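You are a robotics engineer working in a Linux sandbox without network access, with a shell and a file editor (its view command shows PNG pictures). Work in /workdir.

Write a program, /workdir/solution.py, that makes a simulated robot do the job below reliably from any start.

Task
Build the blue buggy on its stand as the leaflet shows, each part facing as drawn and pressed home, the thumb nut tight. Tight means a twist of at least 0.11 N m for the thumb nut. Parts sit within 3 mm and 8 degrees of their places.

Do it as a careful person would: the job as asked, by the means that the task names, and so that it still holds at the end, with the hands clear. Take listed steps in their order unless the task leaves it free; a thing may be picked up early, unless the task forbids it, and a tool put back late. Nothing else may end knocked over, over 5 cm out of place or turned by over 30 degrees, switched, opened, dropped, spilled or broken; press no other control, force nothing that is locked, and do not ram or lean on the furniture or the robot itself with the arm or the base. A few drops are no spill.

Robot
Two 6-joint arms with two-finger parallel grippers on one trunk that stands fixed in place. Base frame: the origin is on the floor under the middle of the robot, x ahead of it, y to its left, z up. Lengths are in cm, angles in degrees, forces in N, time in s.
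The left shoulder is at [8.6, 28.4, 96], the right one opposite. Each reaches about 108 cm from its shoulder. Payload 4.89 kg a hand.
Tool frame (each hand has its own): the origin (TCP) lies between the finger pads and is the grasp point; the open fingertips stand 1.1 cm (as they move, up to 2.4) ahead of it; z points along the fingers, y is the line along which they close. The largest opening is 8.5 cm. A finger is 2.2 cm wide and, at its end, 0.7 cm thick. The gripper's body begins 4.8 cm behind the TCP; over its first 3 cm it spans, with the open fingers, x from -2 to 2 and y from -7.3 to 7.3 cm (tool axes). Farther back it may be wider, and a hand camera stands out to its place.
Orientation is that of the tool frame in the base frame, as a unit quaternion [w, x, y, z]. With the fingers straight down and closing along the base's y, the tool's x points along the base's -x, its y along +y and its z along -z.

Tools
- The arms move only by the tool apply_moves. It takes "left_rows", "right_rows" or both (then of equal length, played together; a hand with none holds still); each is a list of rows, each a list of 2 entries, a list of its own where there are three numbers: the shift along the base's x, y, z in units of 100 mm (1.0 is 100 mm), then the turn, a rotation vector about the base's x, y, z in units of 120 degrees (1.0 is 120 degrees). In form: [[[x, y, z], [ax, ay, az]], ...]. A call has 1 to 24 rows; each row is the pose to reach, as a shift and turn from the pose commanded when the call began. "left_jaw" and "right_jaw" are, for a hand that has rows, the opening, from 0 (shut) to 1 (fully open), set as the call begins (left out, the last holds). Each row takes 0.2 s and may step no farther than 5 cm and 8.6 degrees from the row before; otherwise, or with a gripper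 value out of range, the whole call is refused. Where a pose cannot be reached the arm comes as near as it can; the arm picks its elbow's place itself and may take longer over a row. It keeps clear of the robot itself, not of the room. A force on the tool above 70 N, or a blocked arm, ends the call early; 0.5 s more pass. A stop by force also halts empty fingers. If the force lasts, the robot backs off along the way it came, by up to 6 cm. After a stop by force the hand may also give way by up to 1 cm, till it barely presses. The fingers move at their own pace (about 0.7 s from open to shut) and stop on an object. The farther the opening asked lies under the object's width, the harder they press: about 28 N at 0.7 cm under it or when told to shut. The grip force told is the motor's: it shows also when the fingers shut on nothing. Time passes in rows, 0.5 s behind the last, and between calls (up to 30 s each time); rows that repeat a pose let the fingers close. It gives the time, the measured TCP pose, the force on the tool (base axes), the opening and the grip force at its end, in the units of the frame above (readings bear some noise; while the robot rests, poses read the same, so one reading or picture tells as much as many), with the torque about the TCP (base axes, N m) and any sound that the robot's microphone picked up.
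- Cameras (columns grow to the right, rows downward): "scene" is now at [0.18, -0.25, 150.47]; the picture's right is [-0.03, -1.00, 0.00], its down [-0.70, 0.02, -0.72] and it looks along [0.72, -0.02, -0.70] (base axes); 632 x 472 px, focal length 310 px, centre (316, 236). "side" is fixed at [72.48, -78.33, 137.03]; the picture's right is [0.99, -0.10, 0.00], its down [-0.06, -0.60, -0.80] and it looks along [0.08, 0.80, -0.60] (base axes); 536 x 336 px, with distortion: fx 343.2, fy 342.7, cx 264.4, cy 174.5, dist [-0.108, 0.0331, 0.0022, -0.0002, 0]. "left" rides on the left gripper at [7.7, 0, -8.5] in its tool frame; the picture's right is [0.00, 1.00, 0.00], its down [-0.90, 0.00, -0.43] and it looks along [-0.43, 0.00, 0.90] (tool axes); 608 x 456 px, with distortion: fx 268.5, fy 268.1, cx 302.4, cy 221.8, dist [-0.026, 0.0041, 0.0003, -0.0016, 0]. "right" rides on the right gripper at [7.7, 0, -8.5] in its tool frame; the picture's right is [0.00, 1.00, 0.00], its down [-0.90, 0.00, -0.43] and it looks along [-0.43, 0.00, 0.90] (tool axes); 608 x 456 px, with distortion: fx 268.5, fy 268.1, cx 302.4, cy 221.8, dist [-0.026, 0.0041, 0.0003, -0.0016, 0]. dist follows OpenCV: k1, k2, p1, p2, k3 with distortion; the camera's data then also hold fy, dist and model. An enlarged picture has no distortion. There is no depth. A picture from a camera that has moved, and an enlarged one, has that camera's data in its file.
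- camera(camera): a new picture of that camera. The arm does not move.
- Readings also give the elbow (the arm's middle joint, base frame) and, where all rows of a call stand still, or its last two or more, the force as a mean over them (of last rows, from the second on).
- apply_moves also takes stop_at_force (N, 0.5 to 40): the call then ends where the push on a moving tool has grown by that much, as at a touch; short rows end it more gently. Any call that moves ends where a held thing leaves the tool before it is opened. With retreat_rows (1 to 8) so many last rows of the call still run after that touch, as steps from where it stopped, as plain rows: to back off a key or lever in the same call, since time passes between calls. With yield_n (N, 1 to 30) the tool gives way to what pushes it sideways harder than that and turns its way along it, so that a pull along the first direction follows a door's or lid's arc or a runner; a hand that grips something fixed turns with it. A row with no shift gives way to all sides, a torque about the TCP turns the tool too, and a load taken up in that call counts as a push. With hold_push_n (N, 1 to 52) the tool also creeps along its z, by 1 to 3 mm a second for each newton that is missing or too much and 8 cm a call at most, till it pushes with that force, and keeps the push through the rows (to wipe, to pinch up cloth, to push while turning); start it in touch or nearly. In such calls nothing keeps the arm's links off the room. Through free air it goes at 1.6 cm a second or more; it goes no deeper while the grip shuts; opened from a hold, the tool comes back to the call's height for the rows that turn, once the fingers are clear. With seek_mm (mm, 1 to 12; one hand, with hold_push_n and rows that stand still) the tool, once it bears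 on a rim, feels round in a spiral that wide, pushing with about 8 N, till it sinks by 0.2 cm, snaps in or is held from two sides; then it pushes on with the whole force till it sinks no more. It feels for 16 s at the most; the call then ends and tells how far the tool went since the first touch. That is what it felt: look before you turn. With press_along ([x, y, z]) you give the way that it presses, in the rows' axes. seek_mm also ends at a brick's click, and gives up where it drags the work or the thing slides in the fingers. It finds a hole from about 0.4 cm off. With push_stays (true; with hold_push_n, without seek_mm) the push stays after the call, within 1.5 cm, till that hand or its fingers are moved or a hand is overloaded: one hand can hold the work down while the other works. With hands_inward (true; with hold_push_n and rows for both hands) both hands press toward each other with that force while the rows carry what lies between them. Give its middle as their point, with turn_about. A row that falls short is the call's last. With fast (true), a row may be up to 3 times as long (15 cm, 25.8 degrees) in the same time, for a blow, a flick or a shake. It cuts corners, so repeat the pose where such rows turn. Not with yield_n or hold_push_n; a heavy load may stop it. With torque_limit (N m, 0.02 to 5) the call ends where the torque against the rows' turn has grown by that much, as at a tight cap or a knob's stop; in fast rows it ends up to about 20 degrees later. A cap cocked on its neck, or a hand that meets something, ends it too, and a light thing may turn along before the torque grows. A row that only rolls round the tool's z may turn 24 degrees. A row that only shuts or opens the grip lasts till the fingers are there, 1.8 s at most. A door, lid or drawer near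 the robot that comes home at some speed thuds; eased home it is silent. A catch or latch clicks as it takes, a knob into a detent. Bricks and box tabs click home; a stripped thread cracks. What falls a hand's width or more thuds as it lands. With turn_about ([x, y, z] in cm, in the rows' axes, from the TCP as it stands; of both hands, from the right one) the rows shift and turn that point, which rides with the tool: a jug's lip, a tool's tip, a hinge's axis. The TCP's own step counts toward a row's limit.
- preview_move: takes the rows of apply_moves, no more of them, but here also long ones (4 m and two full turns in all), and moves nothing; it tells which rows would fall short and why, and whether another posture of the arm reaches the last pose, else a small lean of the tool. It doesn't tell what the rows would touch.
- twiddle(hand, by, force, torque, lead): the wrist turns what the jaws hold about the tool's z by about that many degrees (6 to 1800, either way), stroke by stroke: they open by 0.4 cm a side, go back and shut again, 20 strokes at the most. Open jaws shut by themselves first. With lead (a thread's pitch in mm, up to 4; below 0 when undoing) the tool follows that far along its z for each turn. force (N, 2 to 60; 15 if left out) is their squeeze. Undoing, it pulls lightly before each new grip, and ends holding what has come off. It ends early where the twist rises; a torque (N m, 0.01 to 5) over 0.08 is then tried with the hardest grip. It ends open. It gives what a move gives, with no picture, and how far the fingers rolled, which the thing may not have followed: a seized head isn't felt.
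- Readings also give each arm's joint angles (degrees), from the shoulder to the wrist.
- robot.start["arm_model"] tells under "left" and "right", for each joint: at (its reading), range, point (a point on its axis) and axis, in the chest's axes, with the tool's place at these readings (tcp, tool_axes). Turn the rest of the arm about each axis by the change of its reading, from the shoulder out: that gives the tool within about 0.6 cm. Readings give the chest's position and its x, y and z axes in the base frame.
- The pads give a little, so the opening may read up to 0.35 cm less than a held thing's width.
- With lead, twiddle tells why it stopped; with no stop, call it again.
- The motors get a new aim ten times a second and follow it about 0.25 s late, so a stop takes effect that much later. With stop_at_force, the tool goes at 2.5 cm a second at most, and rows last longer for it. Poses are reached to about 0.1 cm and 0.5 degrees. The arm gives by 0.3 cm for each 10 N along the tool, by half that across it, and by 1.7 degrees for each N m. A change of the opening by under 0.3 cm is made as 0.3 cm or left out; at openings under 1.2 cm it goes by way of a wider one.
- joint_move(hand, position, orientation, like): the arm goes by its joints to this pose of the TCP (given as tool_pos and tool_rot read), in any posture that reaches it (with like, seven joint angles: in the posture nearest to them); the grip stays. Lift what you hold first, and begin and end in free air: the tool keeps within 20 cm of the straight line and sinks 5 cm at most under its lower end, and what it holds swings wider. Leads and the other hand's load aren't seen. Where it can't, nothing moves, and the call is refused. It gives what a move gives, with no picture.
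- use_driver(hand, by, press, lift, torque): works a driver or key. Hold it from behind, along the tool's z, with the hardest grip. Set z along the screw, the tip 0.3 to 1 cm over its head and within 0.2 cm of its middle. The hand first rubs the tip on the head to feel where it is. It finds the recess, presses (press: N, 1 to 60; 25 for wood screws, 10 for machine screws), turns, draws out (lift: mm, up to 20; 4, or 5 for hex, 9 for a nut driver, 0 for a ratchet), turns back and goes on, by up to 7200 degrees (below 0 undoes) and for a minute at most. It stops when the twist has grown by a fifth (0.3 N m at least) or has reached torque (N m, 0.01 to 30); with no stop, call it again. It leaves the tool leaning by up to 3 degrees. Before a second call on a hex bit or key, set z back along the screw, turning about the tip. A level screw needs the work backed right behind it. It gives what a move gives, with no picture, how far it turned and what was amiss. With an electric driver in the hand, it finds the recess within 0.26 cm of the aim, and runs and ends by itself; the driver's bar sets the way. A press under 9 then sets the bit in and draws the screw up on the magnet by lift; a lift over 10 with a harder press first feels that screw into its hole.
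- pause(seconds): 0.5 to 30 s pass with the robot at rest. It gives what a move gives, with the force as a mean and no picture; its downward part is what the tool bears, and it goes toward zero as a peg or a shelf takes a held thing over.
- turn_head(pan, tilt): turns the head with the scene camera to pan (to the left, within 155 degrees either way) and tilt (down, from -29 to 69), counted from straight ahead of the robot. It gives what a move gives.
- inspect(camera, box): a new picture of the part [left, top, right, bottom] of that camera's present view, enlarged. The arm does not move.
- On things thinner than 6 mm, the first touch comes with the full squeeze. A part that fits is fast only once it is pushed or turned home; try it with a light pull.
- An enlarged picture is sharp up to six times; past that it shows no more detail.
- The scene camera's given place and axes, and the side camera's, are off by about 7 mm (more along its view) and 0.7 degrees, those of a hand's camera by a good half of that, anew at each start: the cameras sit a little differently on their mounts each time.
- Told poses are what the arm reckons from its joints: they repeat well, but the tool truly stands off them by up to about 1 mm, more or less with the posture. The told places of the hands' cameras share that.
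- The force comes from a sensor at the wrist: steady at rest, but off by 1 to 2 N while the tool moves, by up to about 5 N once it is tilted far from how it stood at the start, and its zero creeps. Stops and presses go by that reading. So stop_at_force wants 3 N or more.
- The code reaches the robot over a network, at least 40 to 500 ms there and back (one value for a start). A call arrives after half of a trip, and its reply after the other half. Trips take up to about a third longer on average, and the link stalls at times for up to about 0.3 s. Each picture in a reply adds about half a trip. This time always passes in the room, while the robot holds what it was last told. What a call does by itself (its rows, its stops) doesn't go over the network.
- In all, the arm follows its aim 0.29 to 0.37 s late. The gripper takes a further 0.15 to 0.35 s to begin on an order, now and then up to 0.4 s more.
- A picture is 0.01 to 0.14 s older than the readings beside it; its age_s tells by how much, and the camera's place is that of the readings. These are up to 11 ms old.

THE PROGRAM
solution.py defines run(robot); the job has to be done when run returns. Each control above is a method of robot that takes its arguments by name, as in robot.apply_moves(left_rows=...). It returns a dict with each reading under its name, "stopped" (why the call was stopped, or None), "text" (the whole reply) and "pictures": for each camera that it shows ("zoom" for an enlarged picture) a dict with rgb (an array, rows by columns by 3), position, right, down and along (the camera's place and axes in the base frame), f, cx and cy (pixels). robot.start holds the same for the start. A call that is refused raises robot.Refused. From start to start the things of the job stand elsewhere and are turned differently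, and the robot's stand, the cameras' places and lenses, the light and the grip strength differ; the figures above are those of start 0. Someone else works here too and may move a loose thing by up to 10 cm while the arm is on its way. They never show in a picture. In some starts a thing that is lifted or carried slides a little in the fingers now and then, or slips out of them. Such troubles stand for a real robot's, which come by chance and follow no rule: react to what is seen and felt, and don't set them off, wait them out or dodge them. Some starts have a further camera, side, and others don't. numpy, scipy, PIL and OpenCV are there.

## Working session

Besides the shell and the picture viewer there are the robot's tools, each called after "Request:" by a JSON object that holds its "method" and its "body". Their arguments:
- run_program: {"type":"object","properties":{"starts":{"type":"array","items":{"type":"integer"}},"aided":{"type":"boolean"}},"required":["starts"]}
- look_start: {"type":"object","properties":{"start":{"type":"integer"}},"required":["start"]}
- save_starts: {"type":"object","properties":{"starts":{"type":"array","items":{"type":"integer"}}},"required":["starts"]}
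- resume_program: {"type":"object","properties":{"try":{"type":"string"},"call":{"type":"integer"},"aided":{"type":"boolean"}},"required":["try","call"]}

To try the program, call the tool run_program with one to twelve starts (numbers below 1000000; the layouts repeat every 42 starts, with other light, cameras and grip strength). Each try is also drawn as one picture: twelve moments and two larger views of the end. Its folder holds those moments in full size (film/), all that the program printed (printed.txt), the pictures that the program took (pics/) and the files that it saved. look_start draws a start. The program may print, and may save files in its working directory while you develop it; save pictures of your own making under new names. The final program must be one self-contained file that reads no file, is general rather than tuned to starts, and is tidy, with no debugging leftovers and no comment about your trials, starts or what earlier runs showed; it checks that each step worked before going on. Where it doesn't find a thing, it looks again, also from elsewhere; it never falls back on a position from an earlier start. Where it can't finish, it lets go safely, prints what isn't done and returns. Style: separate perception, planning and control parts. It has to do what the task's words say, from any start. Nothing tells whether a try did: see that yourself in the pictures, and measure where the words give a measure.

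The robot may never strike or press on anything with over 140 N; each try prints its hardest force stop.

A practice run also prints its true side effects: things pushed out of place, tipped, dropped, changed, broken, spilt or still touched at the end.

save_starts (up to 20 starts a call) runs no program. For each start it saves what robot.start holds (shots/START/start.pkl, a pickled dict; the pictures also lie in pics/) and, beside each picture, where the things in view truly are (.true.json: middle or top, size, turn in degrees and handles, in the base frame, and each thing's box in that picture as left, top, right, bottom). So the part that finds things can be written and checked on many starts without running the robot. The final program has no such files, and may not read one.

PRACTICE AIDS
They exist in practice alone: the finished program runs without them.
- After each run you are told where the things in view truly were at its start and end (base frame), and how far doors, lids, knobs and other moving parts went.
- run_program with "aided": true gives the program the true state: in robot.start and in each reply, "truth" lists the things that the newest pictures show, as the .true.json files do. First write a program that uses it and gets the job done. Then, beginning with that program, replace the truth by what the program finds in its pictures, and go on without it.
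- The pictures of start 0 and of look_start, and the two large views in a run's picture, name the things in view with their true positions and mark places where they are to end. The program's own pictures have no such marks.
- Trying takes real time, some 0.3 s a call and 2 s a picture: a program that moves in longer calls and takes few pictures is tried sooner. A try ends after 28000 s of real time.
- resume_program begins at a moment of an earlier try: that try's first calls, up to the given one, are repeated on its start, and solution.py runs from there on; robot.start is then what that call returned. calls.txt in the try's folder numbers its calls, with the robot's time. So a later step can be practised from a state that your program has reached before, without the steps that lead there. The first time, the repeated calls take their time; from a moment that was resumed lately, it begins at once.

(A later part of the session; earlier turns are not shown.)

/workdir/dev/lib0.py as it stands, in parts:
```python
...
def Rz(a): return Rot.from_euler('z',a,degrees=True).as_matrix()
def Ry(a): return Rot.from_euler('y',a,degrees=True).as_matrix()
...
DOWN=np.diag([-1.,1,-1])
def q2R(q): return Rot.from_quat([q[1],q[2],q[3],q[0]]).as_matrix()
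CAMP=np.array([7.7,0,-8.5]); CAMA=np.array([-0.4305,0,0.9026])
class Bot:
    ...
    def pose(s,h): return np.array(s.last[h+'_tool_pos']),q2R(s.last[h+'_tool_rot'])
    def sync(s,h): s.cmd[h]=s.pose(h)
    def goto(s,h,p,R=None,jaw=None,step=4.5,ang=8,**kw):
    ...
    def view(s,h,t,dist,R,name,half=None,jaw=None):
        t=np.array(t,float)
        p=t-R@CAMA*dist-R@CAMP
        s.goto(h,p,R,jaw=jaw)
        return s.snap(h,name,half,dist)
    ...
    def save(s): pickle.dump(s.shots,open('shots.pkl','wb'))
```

```bash
cd /workdir; mkdir -p src; cat > dev/kin0.py <<'E'
def unit(v):
    v=np.asarray(v,float); return v/np.linalg.norm(v)
def axis_rot(axis,deg):
    x,y,z=axis; a=np.radians(deg); c,s=np.cos(a),np.sin(a); t=1-c
    return np.array([[t*x*x+c,t*x*y-s*z,t*x*z+s*y],[t*x*y+s*z,t*y*y+c,t*y*z-s*x],[t*x*z-s*y,t*y*z+s*x,t*z*z+c]])
def swing(axis,a,b):
    a=a-axis*(a@axis); b=b-axis*(b@axis)
    return np.degrees(np.arctan2(axis@np.cross(a,b),a@b))
def cone(axis,a,b,value):
    """angles t with (rot(axis,t) a).b = value"""
    k=(a@axis)*(b@axis); A=a@b-k; B=np.cross(axis,a)@b; r=np.hypot(A,B)
    if abs(value-k)>r: return []
    m=np.degrees(np.arctan2(B,A)); d=np.degrees(np.arccos((value-k)/r))
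    return [m+d,m-d]
class Kin:
    def __init__(s,model,chest):
        k=[0,1,3,4,5,6]
        s.at=np.array(model['at'])[k]; s.range=np.array(model['range'])[k]
        s.P=np.array(model['point'])[k]+chest; s.A=np.array([unit(model['axis'][i]) for i in k])
        s.tcp=np.array(model['tcp'])+chest
        u,_,vt=np.linalg.svd(np.array(model['tool_axes']).T); s.R0=u@vt
        s.W=s.P[5]+s.A[5]*((s.P[4]-s.P[5])@s.A[5])
        s.Wt=s.R0.T@(s.W-s.tcp)
    def fk(s,q):
        R=np.eye(3); t=np.zeros(3); pts=[]
        for P,A,d in zip(s.P,s.A,np.array(q)-s.at):
            pts.append(R@P+t); r=axis_rot(A,d); t=R@(P-r@P)+t; R=R@r
        return R@s.tcp+t,R@s.R0,np.array(pts)
    def ik_all(s,p,R):
        P,A=s.P,s.A; h=A[1]; W=p+R@s.Wt; D=R@s.R0.T; out=[]
        for d0 in cone(A[0],h,W-P[0],h@(s.W-P[0])):
            R0=axis_rot(A[0],d0); E=R0.T@D
            for d4 in cone(A[4],A[5],h,h@E@A[5]):
                R4=axis_rot(A[4],d4)
                d5=swing(A[5],E.T@h,R4.T@h)
                M=E@axis_rot(A[5],-d5)@R4.T
                tot=swing(h,A[4],M@A[4])
                T=R0.T@(W-P[0])+P[0]-M@(s.W-P[3])-P[1]; T=T-h*(T@h)
                u=P[2]-P[1]; u=u-h*(u@h); v=P[3]-P[2]; v=v-h*(v@h)
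                for d2 in cone(A[2],v,u,(T@T-u@u-v@v)/2):
                    d1=swing(h,u+axis_rot(A[2],d2)@v,T)
                    d3=(tot-d1-d2*(A[2]@h))*(A[3]@h)
                    q=s.at+[d0,d1,d2,d3,d4,d5]; mid=s.range.mean(1)
                    q=(q-mid+180)%360-180+mid
                    if np.all(q>=s.range[:,0]) and np.all(q<=s.range[:,1]): out.append(q)
        return out
    def ik(s,p,R):
        for q in s.ik_all(np.array(p,float),R):
            if q[4]>0 and abs(q[0])<100: return q
E
cat > dev/k1.py <<'E'
exec(open('dev/lib0.py').read()); exec(open('dev/kin0.py').read())
np.set_printoptions(precision=1,suppress=True,linewidth=200)
d=pickle.load(open('shots/0/start.pkl','rb')); e=pickle.load(open('shots/26/start.pkl','rb'))
for h in('left','right'):
    K=Kin(d['arm_model'][h],np.array(d['chest position']))
    print(K.Wt, K.ik_all(np.array(e[h+'_tool_pos']),q2R(e[h+'_tool_rot'])), e[h+'_joint angles'])
    for tilt in (0,10,20,30,45,-20,-45):
        row=[]
        for y in (-40,-30,-20,-10,-5,0,5,10,20,30,40):
            xs=[x for x in np.arange(50,120,0.5) if (q:=K.ik([x,y,79],Ry(-tilt)@DOWN)) is not None and q[2]>8]
            row.append(max(xs))
        print(h,tilt,np.array(row))
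    print(K.ik([78,0,79],DOWN),K.ik([78,0,79],Rz(90)@DOWN),K.ik([78,0,79],Rz(180)@DOWN))
E
python3 dev/k1.py
```

```text
[ -0.   -0.  -24.2] [array([-156.3,  -73.7,   27.2,  -46.5,   89.9, -156.4]), array([-156.3,  -89.6,   79.7,  170.2,  -89.9,   23.6]), array([-1.8, 13.7, 79.8, 93.5, 90.1, -1.9])] [-1.8, 13.7, 0.0, 79.8, 93.5, 90.1, -1.9]Traceback (most recent call last):
  File "/workdir/dev/k1.py", line 11, in <module>
    row.append(max(xs))
               ~~~^^^^
ValueError: max() iterable argument is empty
```

```bash
cd /workdir; sed -i 's/row.append(max(xs))/row.append(max(xs+[0]))/' dev/k1.py; python3 dev/k1.py
```

```text
[ -0.   -0.  -24.2] [array([-156.3,  -73.7,   27.2,  -46.5,   89.9, -156.4]), array([-156.3,  -89.6,   79.7,  170.2,  -89.9,   23.6]), array([-1.8, 13.7, 79.8, 93.5, 90.1, -1.9])] [-1.8, 13.7, 0.0, 79.8, 93.5, 90.1, -1.9]
left 0 [ 0.  63.5 74.  82.  85.  88.  90.  92.  95.  97.  98. ]
left 10 [ 52.   67.5  78.   86.   89.   92.   94.5  96.5  99.5 101.5 102. ]
left 20 [ 56.   71.5  82.   90.   93.   96.   98.  100.  103.  105.  106. ]
left 30 [ 59.5  74.5  85.   93.   96.   99.  101.  103.  106.5 108.  109. ]
left 45 [ 62.5  77.5  88.   96.   99.  102.  104.5 106.5 109.5 111.5 112. ]
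left -20 [ 0.  54.5 65.  73.  76.  78.5 81.  83.  86.  88.  89. ]
left -45 [ 0.   0.  54.  61.5 65.  67.5 70.  72.  75.  77.  78. ]
[ 21.   58.2  54.5 112.8  90.   21. ] [ 21.   58.2  54.6 112.8  90.  111. ] [  21.    58.2   54.6  112.8   90.  -159. ]
[  0.   -0.  -24.2] [array([-44.9, -17.8, 104.6,  86.9,  90.1, -44.9]), array([-44.9,   9.5,  79.4, 269. , -90.1, 135.1])] [-44.8, -17.7, 0.0, 104.5, 86.9, 90.0, -44.8]
right 0 [98.  97.  95.  92.  90.  88.  85.  82.  74.  63.5  0. ]
right 10 [102.  101.5  99.5  96.5  94.5  92.   89.5  86.   78.   67.5  52. ]
right 20 [106.  105.  103.  100.   98.   96.   93.   90.   82.   71.5  56. ]
right 30 [109.  108.  106.5 103.  101.   99.   96.   93.   85.   74.5  59.5]
right 45 [112.  111.5 109.5 106.5 104.5 102.   99.   96.   88.   77.5  62.5]
right -20 [89.  88.  86.  83.  81.  78.5 76.  73.  65.  54.5  0. ]
right -45 [78.  77.  75.  72.  70.  67.5 65.  61.5 54.   0.   0. ]
[ 21.   58.2  54.5 112.8  90.   21. ] [ 21.   58.2  54.5 112.8  90.  -69. ] [  21.    58.2   54.5  112.8   90.  -159. ]
```

```bash
cd /workdir; cat >> dev/lib0.py <<'E'
def viewR(az,tilt): return Rz(az)@Ry(-tilt)@DOWN
def tour(b,h,K,items):
    for name,t,half,dist,views in items:
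        for az,tilt in views:
            R=viewR(az,tilt); p=np.array(t,float)-R@CAMA*dist-R@CAMP
            if p[2]<85: 
                dist2=dist+(85-p[2])/-(R@CAMA)[2]
            else: dist2=dist
            p=np.array(t,float)-R@CAMA*dist2-R@CAMP
            q=K.ik(p,R)
            if q is None or q[2]<8: print('skip',name,az,tilt); continue
            follow(b,h,K,q)
            b.view(h,t,dist2,R,f'{name}_{az}_{tilt}',half)
def follow(b,h,K,q):
    q0=K.ik(*b.cmd[h]); 
    n=int(np.ceil(max(np.abs(q-q0).sum()/7.5,np.linalg.norm(K.fk(q)[0]-b.cmd[h][0])/4)))
    P=[K.fk(q0+(q-q0)*k/n)[:2] for k in range(1,n+1)]
    for i in range(0,n,20):
        p0,R0=b.cmd[h]
        rows=[[list((p-p0)/10),list(Rot.from_matrix(R@R0.T).as_rotvec(degrees=True)/120)] for p,R in P[i:i+20]]
        b.last=b.r.apply_moves(**{h+'_rows':rows}); b.cmd[h]=P[min(i+19,n-1)]
        if b.last['stopped'] or np.linalg.norm(b.pose(h)[0]-b.cmd[h][0])>.5: print(b.last['text']); b.sync(h); return
E
cat > dev/t1.py <<'E'
def run(robot):
    b=Bot(robot); st=robot.start
    K={h:Kin(st['arm_model'][h],np.array(st['chest position'])) for h in('left','right')}
    T={}
    for t in st['truth']: T.setdefault(t['name'],[]).append(t['centre'])
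    b.goto('left',[60,45,106],DOWN)
    cx,cy=T['buggy chassis'][0][:2]
    h='right'
    tour(b,h,K[h],[('ch%d'%x,[cx+x,cy,78],6.5,24,[(0,20)]) for x in(-6,0,7)])
    tour(b,h,K[h],[('ch%d'%x,[cx+x,cy,78],6.5,24,[(90,20)]) for x in(-6,0,7)])
    tour(b,h,K[h],[('ch%d'%x,[cx+x,cy,78],6.5,24,[(175,-25)]) for x in(-6,0,7)])
    tour(b,h,K[h],[('ch',[cx,cy,78],15,26,[(175,-25),(90,30),(0,30)])])
    items=[]
    for n in T:
        for c in T[n]:
            if c[1]<cy-6 and 'card' not in n: items.append((n.split()[-1],c,4.5,19,[(175,-25),(90,20),(0,20)]))
    tour(b,h,K[h],items)
    tour(b,h,K[h],[('card',[79,cy-20,75],16,30,[(175,-25),(0,20)])])
    follow(b,h,K[h],K[h].ik([60,-45,106],DOWN))
    h='left'; items=[]
    for n in T:
        for c in T[n]:
            if c[1]>cy+6 and 'card' not in n: items.append((n.split()[-1]+'L',c,4.5 if 'clamp' not in n else 6.5,19,[(175,-25),(-90,20),(0,20)]))
    tour(b,h,K[h],items)
    tour(b,h,K[h],[('cardL',[79,cy+20,75],16,30,[(175,-25),(0,20)])])
    b.save()
E
cat dev/lib0.py dev/kin0.py dev/t1.py > solution.py; cat > dev/sheet.py <<'E'
import sys,pickle,glob,numpy as np,cv2
def load(run): return pickle.load(open(glob.glob(f'/workdir/runs/{run}*/shots.pkl')[0],'rb'))
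def sheet(ims,cols=2,out='/workdir/v.png',labels=None):
    H=max(i.shape[0] for i in ims); W=max(i.shape[1] for i in ims)
    rows=(len(ims)+cols-1)//cols; o=np.zeros((rows*H,cols*W,3),np.uint8)
    for k,i in enumerate(ims):
        i=np.ascontiguousarray(i).copy()
        if i.ndim==2: i=np.dstack([i]*3)
        if labels: cv2.putText(i,str(labels[k]),(4,16),0,.55,(255,255,0),1,cv2.LINE_AA)
        o[k//cols*H:k//cols*H+i.shape[0],k%cols*W:k%cols*W+i.shape[1]]=i
    cv2.imwrite(out,o[...,::-1])
def gam(i,g=.7): return (255*(i/255.)**g).astype(np.uint8)
if __name__=='__main__':
    S=load(sys.argv[1])
    if len(sys.argv)==2: print([(i,s['name']) for i,s in enumerate(S)])
    else:
        ids=[int(x) for x in sys.argv[3:]]
        sheet([gam(S[i]['pic']['rgb']) for i in ids],int(sys.argv[2]),labels=[f"{i} {S[i]['name']}" for i in ids])
E
```

```text
(no output)
```

Request:
{"method": "run_program", "body": {"starts": [4], "aided": true}}

```text
start 4: the program ran to its end; ended at 354 s after 186 calls; force stops 0; side effects: none; picture: runs/005_start4/film.png
truly, at the start (base frame, cm): gear motor middle [85.2, 20.5, 75.7], turned 173.0 degrees; gear motor middle [85.9, -30.9, 75.7], turned 3.0 degrees; motor clamp middle [70.1, 18.4, 75.8], turned -91.0 degrees; buggy wheel middle [85.2, 10.1, 77.4], turned 4.0 degrees; head lamp middle [89.4, 24.4, 75.3], turned 170.0 degrees; buggy wheel middle [86.0, -20.5, 77.4], turned 4.0 degrees; head lamp middle [75.1, -13.5, 74.7], turned 14.0 degrees; thumb nut middle [66.4, -20.4, 75.0], turned 23.0 degrees; orange battery pack middle [78.5, -20.2, 76.0], turned -90.0 degrees; kit controller middle [77.5, 19.8, 76.2], turned -91.0 degrees; driver shield middle [79.2, -40.0, 75.1], turned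 167.0 degrees; distance sensor middle [76.9, 10.3, 76.6], turned -91.0 degrees; plug-in receiver middle [65.9, -35.0, 74.7], turned 130.0 degrees; chassis parts card middle [78.2, 14.7, 75.1], turned -91.0 degrees; power parts card middle [79.0, -25.0, 74.8], turned -90.0 degrees; buggy chassis middle [78.3, -5.0, 79.8], turned -90.0 degrees
truly, at the end (base frame, cm): gear motor middle [85.2, 20.5, 75.7], turned 173.0 degrees; gear motor middle [85.9, -30.9, 75.7], turned 3.0 degrees; motor clamp middle [70.1, 18.4, 75.8], turned -91.0 degrees; buggy wheel middle [85.2, 10.1, 77.4], turned 4.0 degrees; head lamp middle [89.4, 24.4, 75.3], turned 170.0 degrees; buggy wheel middle [86.0, -20.5, 77.4], turned 4.0 degrees; head lamp middle [75.1, -13.5, 74.7], turned 14.0 degrees; thumb nut middle [66.4, -20.4, 75.0], turned 23.0 degrees; orange battery pack middle [78.5, -20.2, 76.0], turned -90.0 degrees; kit controller middle [77.5, 19.8, 76.2], turned -91.0 degrees; driver shield middle [79.2, -40.0, 75.1], turned 167.0 degrees; distance sensor middle [76.9, 10.3, 76.6], turned -91.0 degrees; plug-in receiver middle [65.9, -35.0, 74.7], turned 130.0 degrees; chassis parts card middle [78.2, 14.7, 75.1], turned -91.0 degrees; buggy chassis middle [78.3, -5.0, 79.8], turned -90.0 degrees; build stand middle [79.0, -5.0, 76.5], turned -90.0 degrees
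skip motor 175 -25
skip shield 175 -25
skip receiver 175 -25
skip motorL 175 -25
skip clampL 175 -25
skip lampL 175 -25
skip controllerL 175 -25
```

```bash
cd /workdir; python3 dev/sheet.py 005; python3 dev/sheet.py 005 3 0 1 2 3 4 5 6 7 8
```

```text
[(0, 'ch-6_0_20'), (1, 'ch0_0_20'), (2, 'ch7_0_20'), (3, 'ch-6_90_20'), (4, 'ch0_90_20'), (5, 'ch7_90_20'), (6, 'ch-6_175_-25'), (7, 'ch0_175_-25'), (8, 'ch7_175_-25'), (9, 'ch_175_-25'), (10, 'ch_90_30'), (11, 'ch_0_30'), (12, 'motor_90_20'), (13, 'motor_0_20'), (14, 'wheel_175_-25'), (15, 'wheel_90_20'), (16, 'wheel_0_20'), (17, 'lamp_175_-25'), (18, 'lamp_90_20'), (19, 'lamp_0_20'), (20, 'nut_175_-25'), (21, 'nut_90_20'), (22, 'nut_0_20'), (23, 'pack_175_-25'), (24, 'pack_90_20'), (25, 'pack_0_20'), (26, 'shield_90_20'), (27, 'shield_0_20'), (28, 'receiver_90_20'), (29, 'receiver_0_20'), (30, 'card_175_-25'), (31, 'card_0_20'), (32, 'motorL_-90_20'), (33, 'motorL_0_20'), (34, 'clampL_-90_20'), (35, 'clampL_0_20'), (36, 'wheelL_175_-25'), (37, 'wheelL_-90_20'), (38, 'wheelL_0_20'), (39, 'lampL_-90_20'), (40, 'lampL_0_20'), (41, 'controllerL_-90_20'), (42, 'controllerL_0_20'), (43, 'sensorL_175_-25'), (44, 'sensorL_-90_20'), (45, 'sensorL_0_20'), (46, 'cardL_175_-25'), (47, 'cardL_0_20')]
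```

View /workdir/v.png

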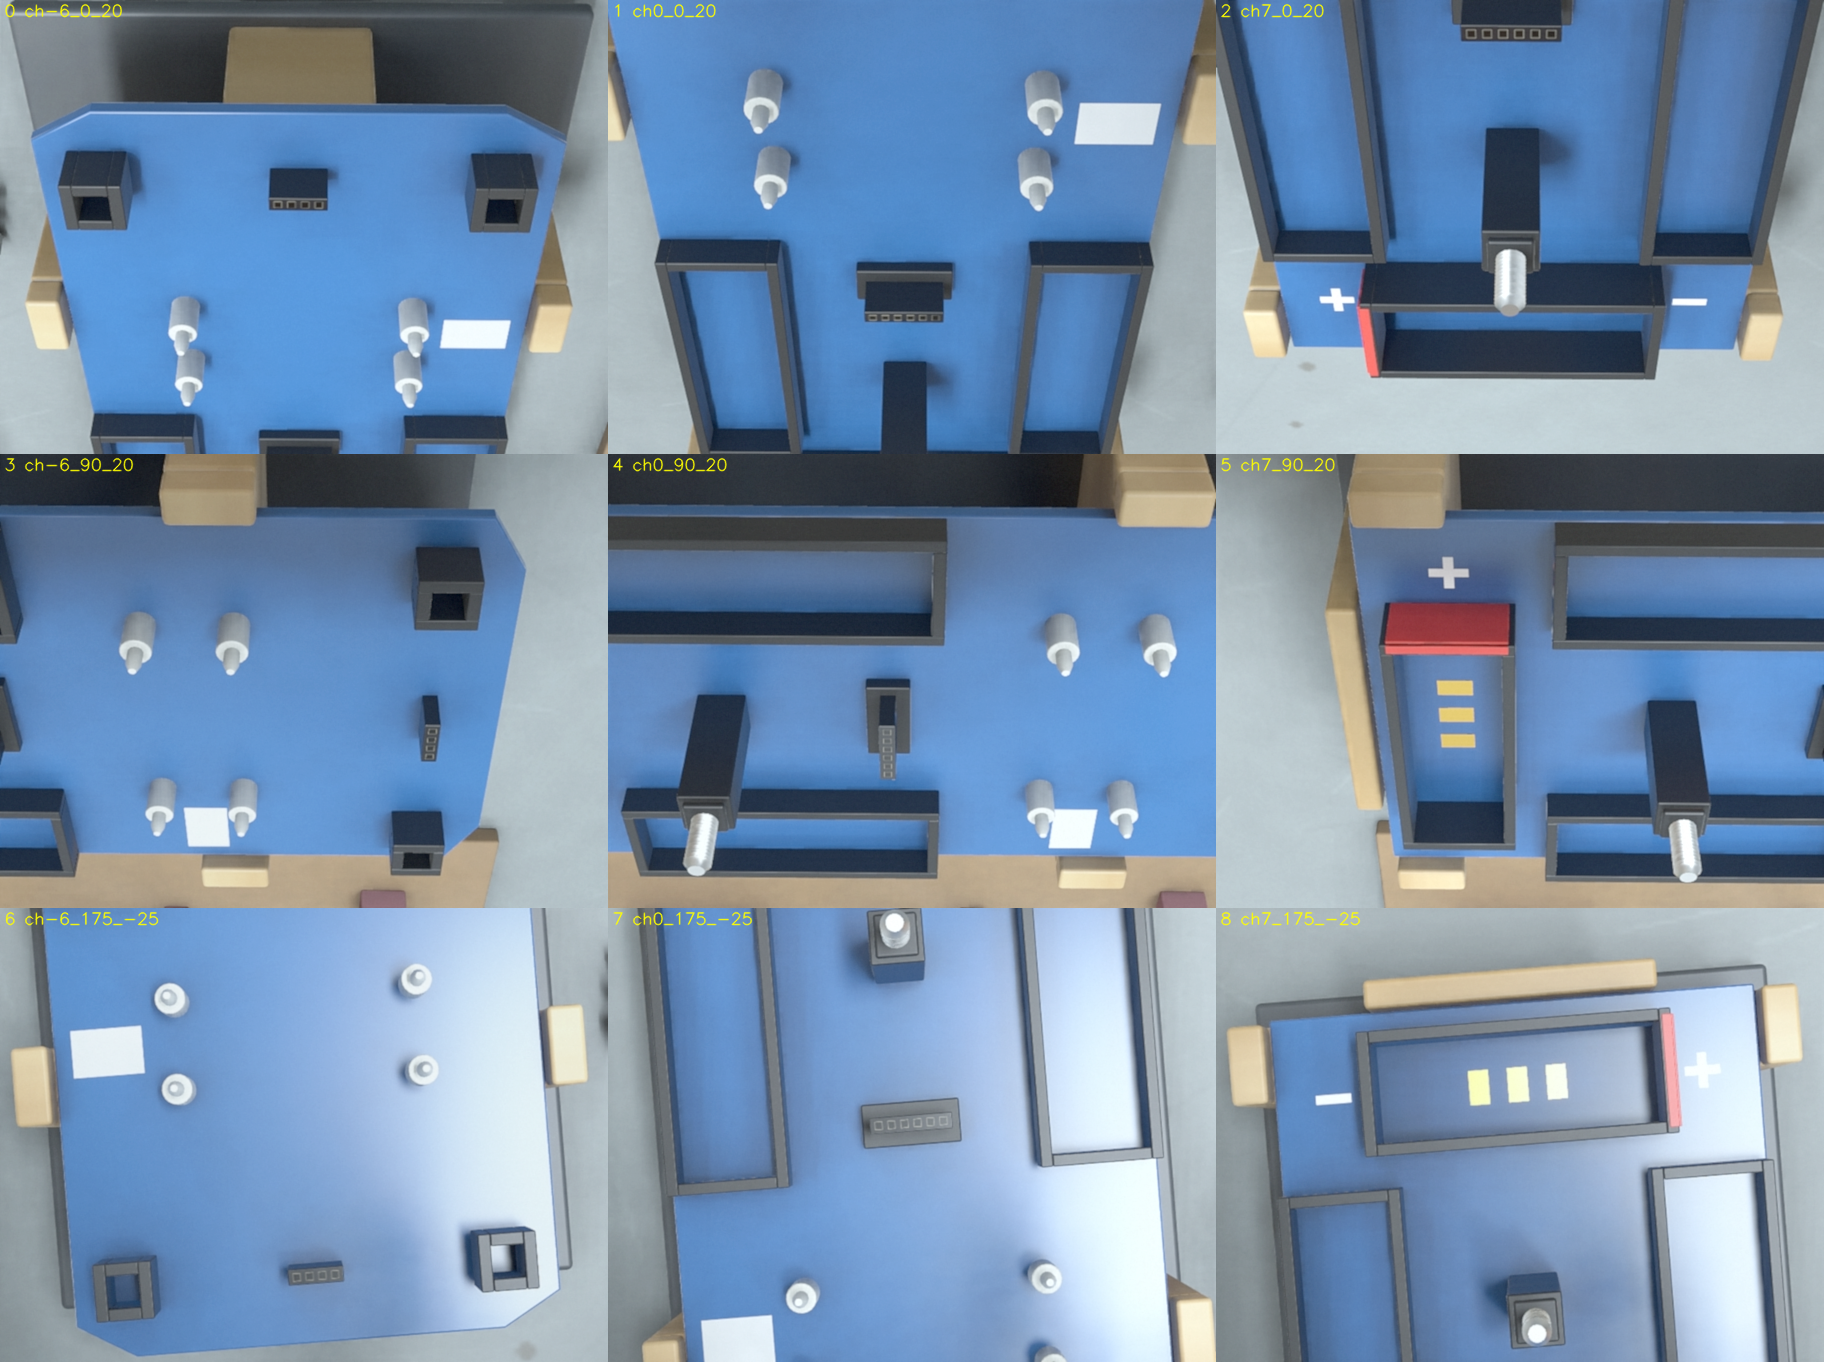

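```bash
cd /workdir; python3 dev/sheet.py 005 3 12 13 32 14 15 37 17 18 19; cp v.png v1.png;  python3 dev/sheet.py 005 3 20 21 22 23 24 25 26 27 28; cp v.png v2.png; python3 dev/sheet.py 005 3 34 35 39 41 42 40 43 44 45; cp v.png v3.png
```

```text
(no output)
```

View /workdir/v1.png

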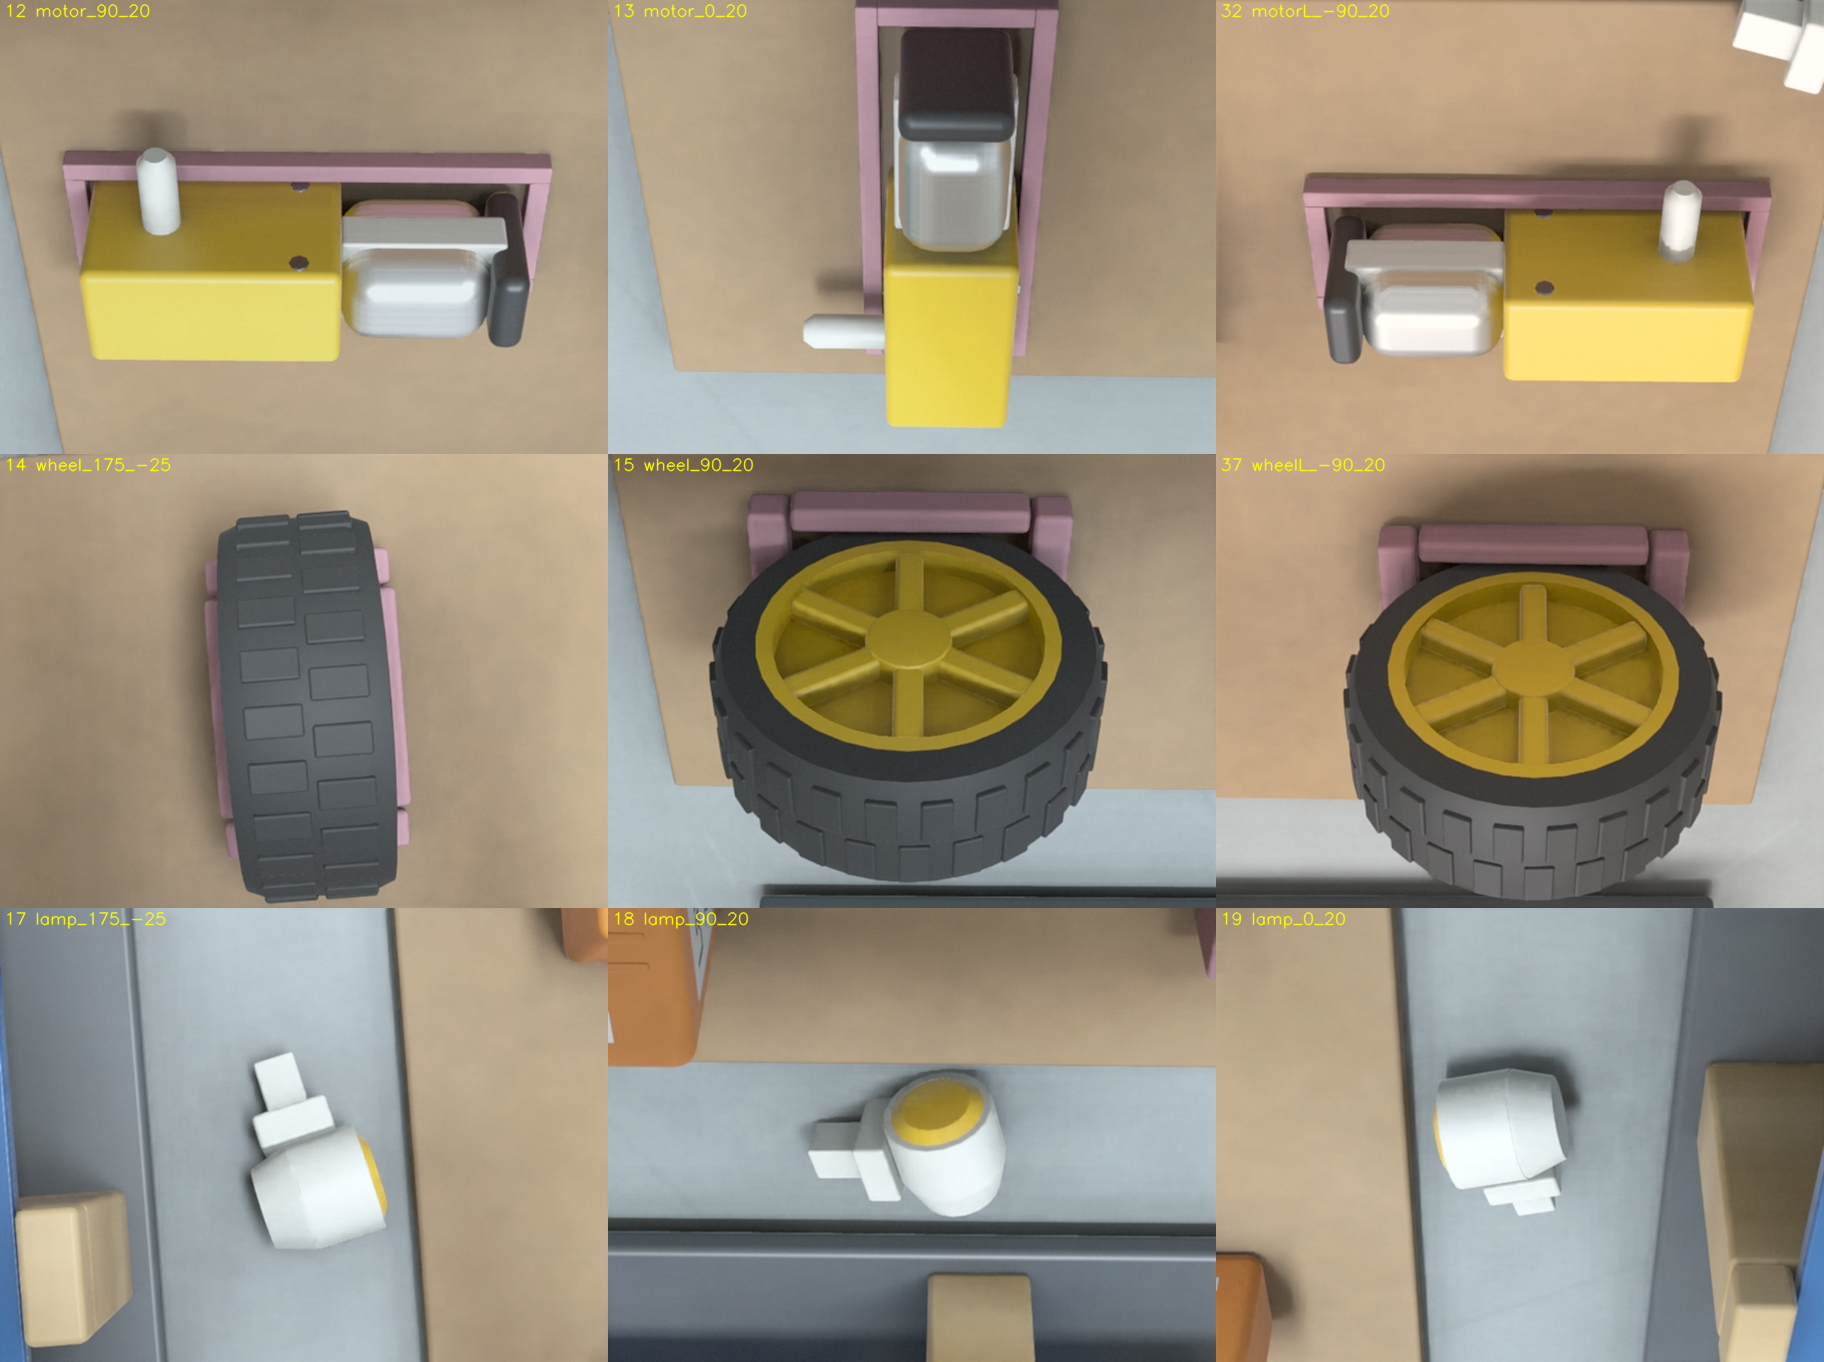

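View /workdir/v2.png

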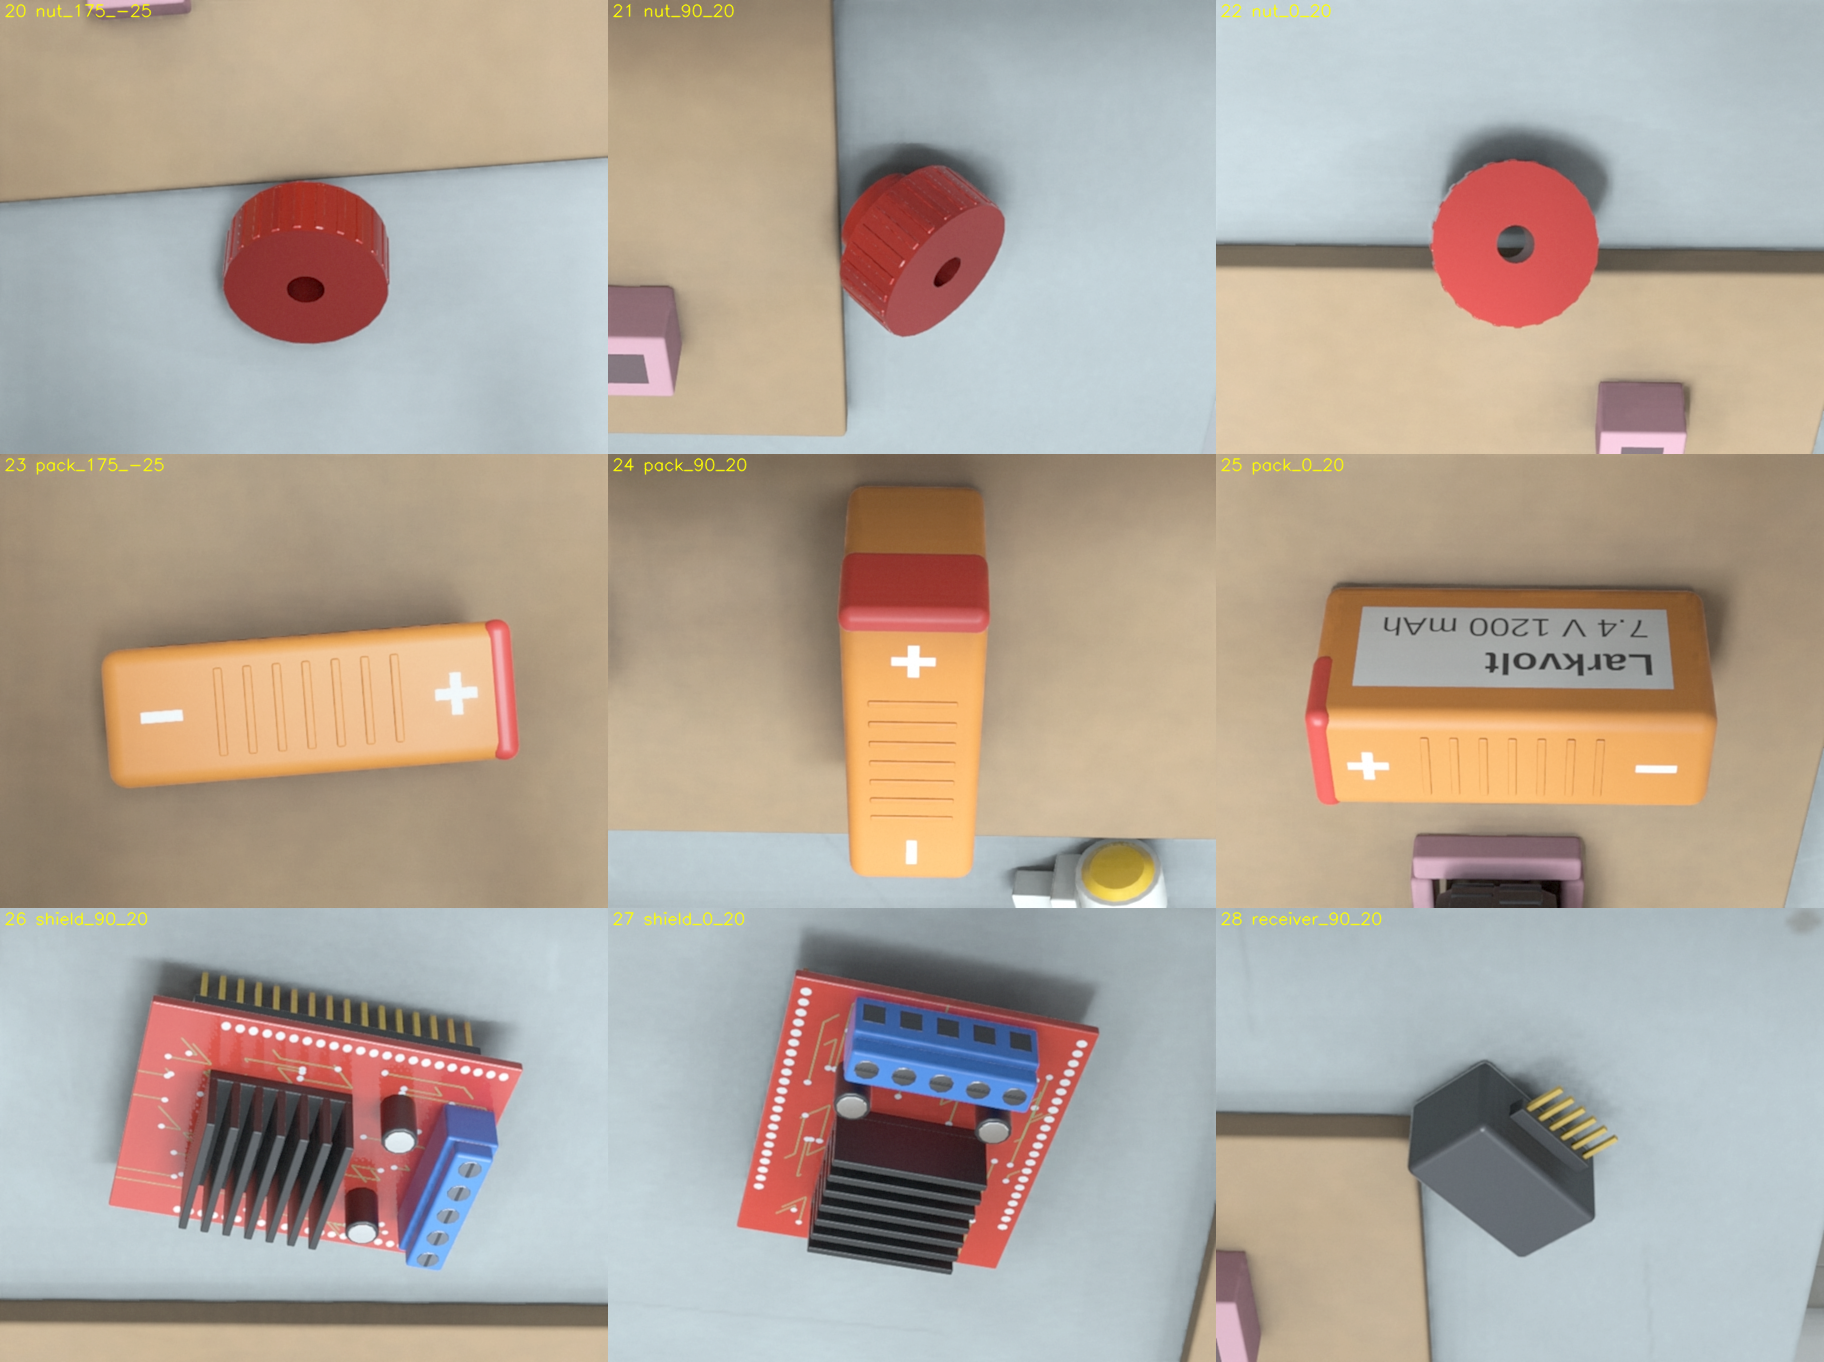

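View /workdir/v3.png

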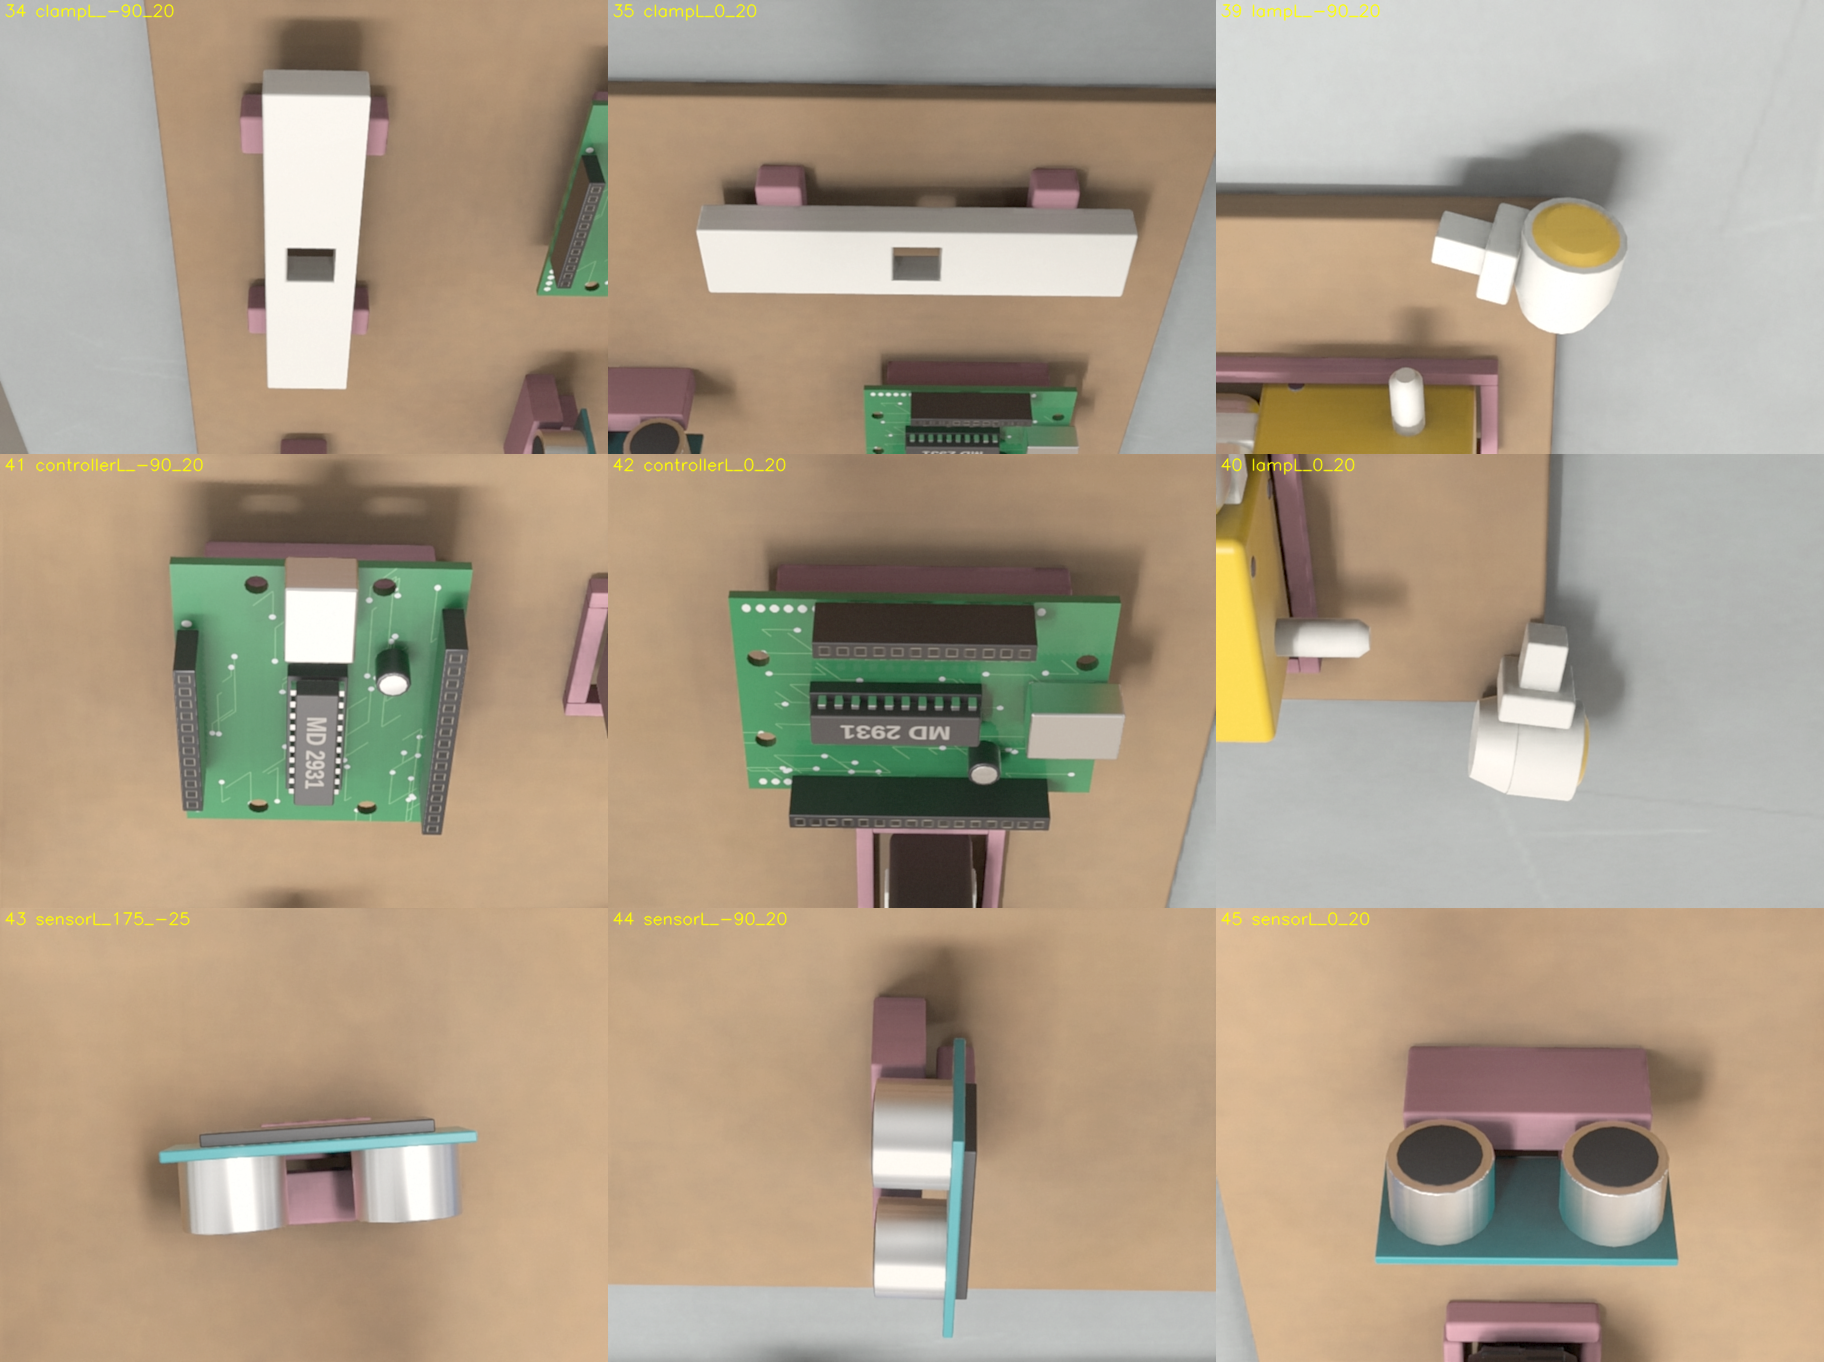

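```bash
cd /workdir; cat > dev/t1.py <<'E'
def run(robot):
    b=Bot(robot); st=robot.start
    K={h:Kin(st['arm_model'][h],np.array(st['chest position'])) for h in('left','right')}
    follow(b,'left',K['left'],K['left'].ik([55,50,106],DOWN))
    follow(b,'right',K['right'],K['right'].ik([55,-50,106],DOWN))
    robot.turn_head(pan=0,tilt=42)
    p=robot.camera(camera='scene')['pictures']['scene']
    def px(X):
        d=np.array(X)-p['position']; z=d@p['along']
        return np.array([d@p['right'],d@p['down']])/z*p['f']+[p['cx'],p['cy']],p['f']/z
    cy=np.mean([t['centre'][1] for t in st['truth'] if 'wheel' in t['name']])
    for n,X,hw in(('all',[90,cy,75],62),('leaf',[118,cy,86],34),('L',[82,cy+22,75],24),('R',[82,cy-22,75],24)):
        c,k=px(X); w=hw*k
        r=robot.inspect(camera='scene',box=[int(c[0]-w),int(c[1]-.75*w),int(c[0]+w),int(c[1]+.75*w)])
        b.shots.append(dict(name=n,pic=r['pictures']['zoom'],truth=st['truth']))
    b.save()
E
cat dev/lib0.py dev/kin0.py dev/t1.py > solution.py; python3 - <<'E'
import pickle,sys,numpy as np,cv2
sys.path.insert(0,'dev')
from sheet import *
ims=[];L=[]
for s in range(28):
    d=pickle.load(open(f'shots/{s}/start.pkl','rb'))
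    ims.append(cv2.resize(d['pictures']['right']['rgb'][100:420],None,fx=.62,fy=.62,interpolation=cv2.INTER_AREA)); L.append(s)
sheet(ims,5,labels=L)
E
```

```text
(no output)
```

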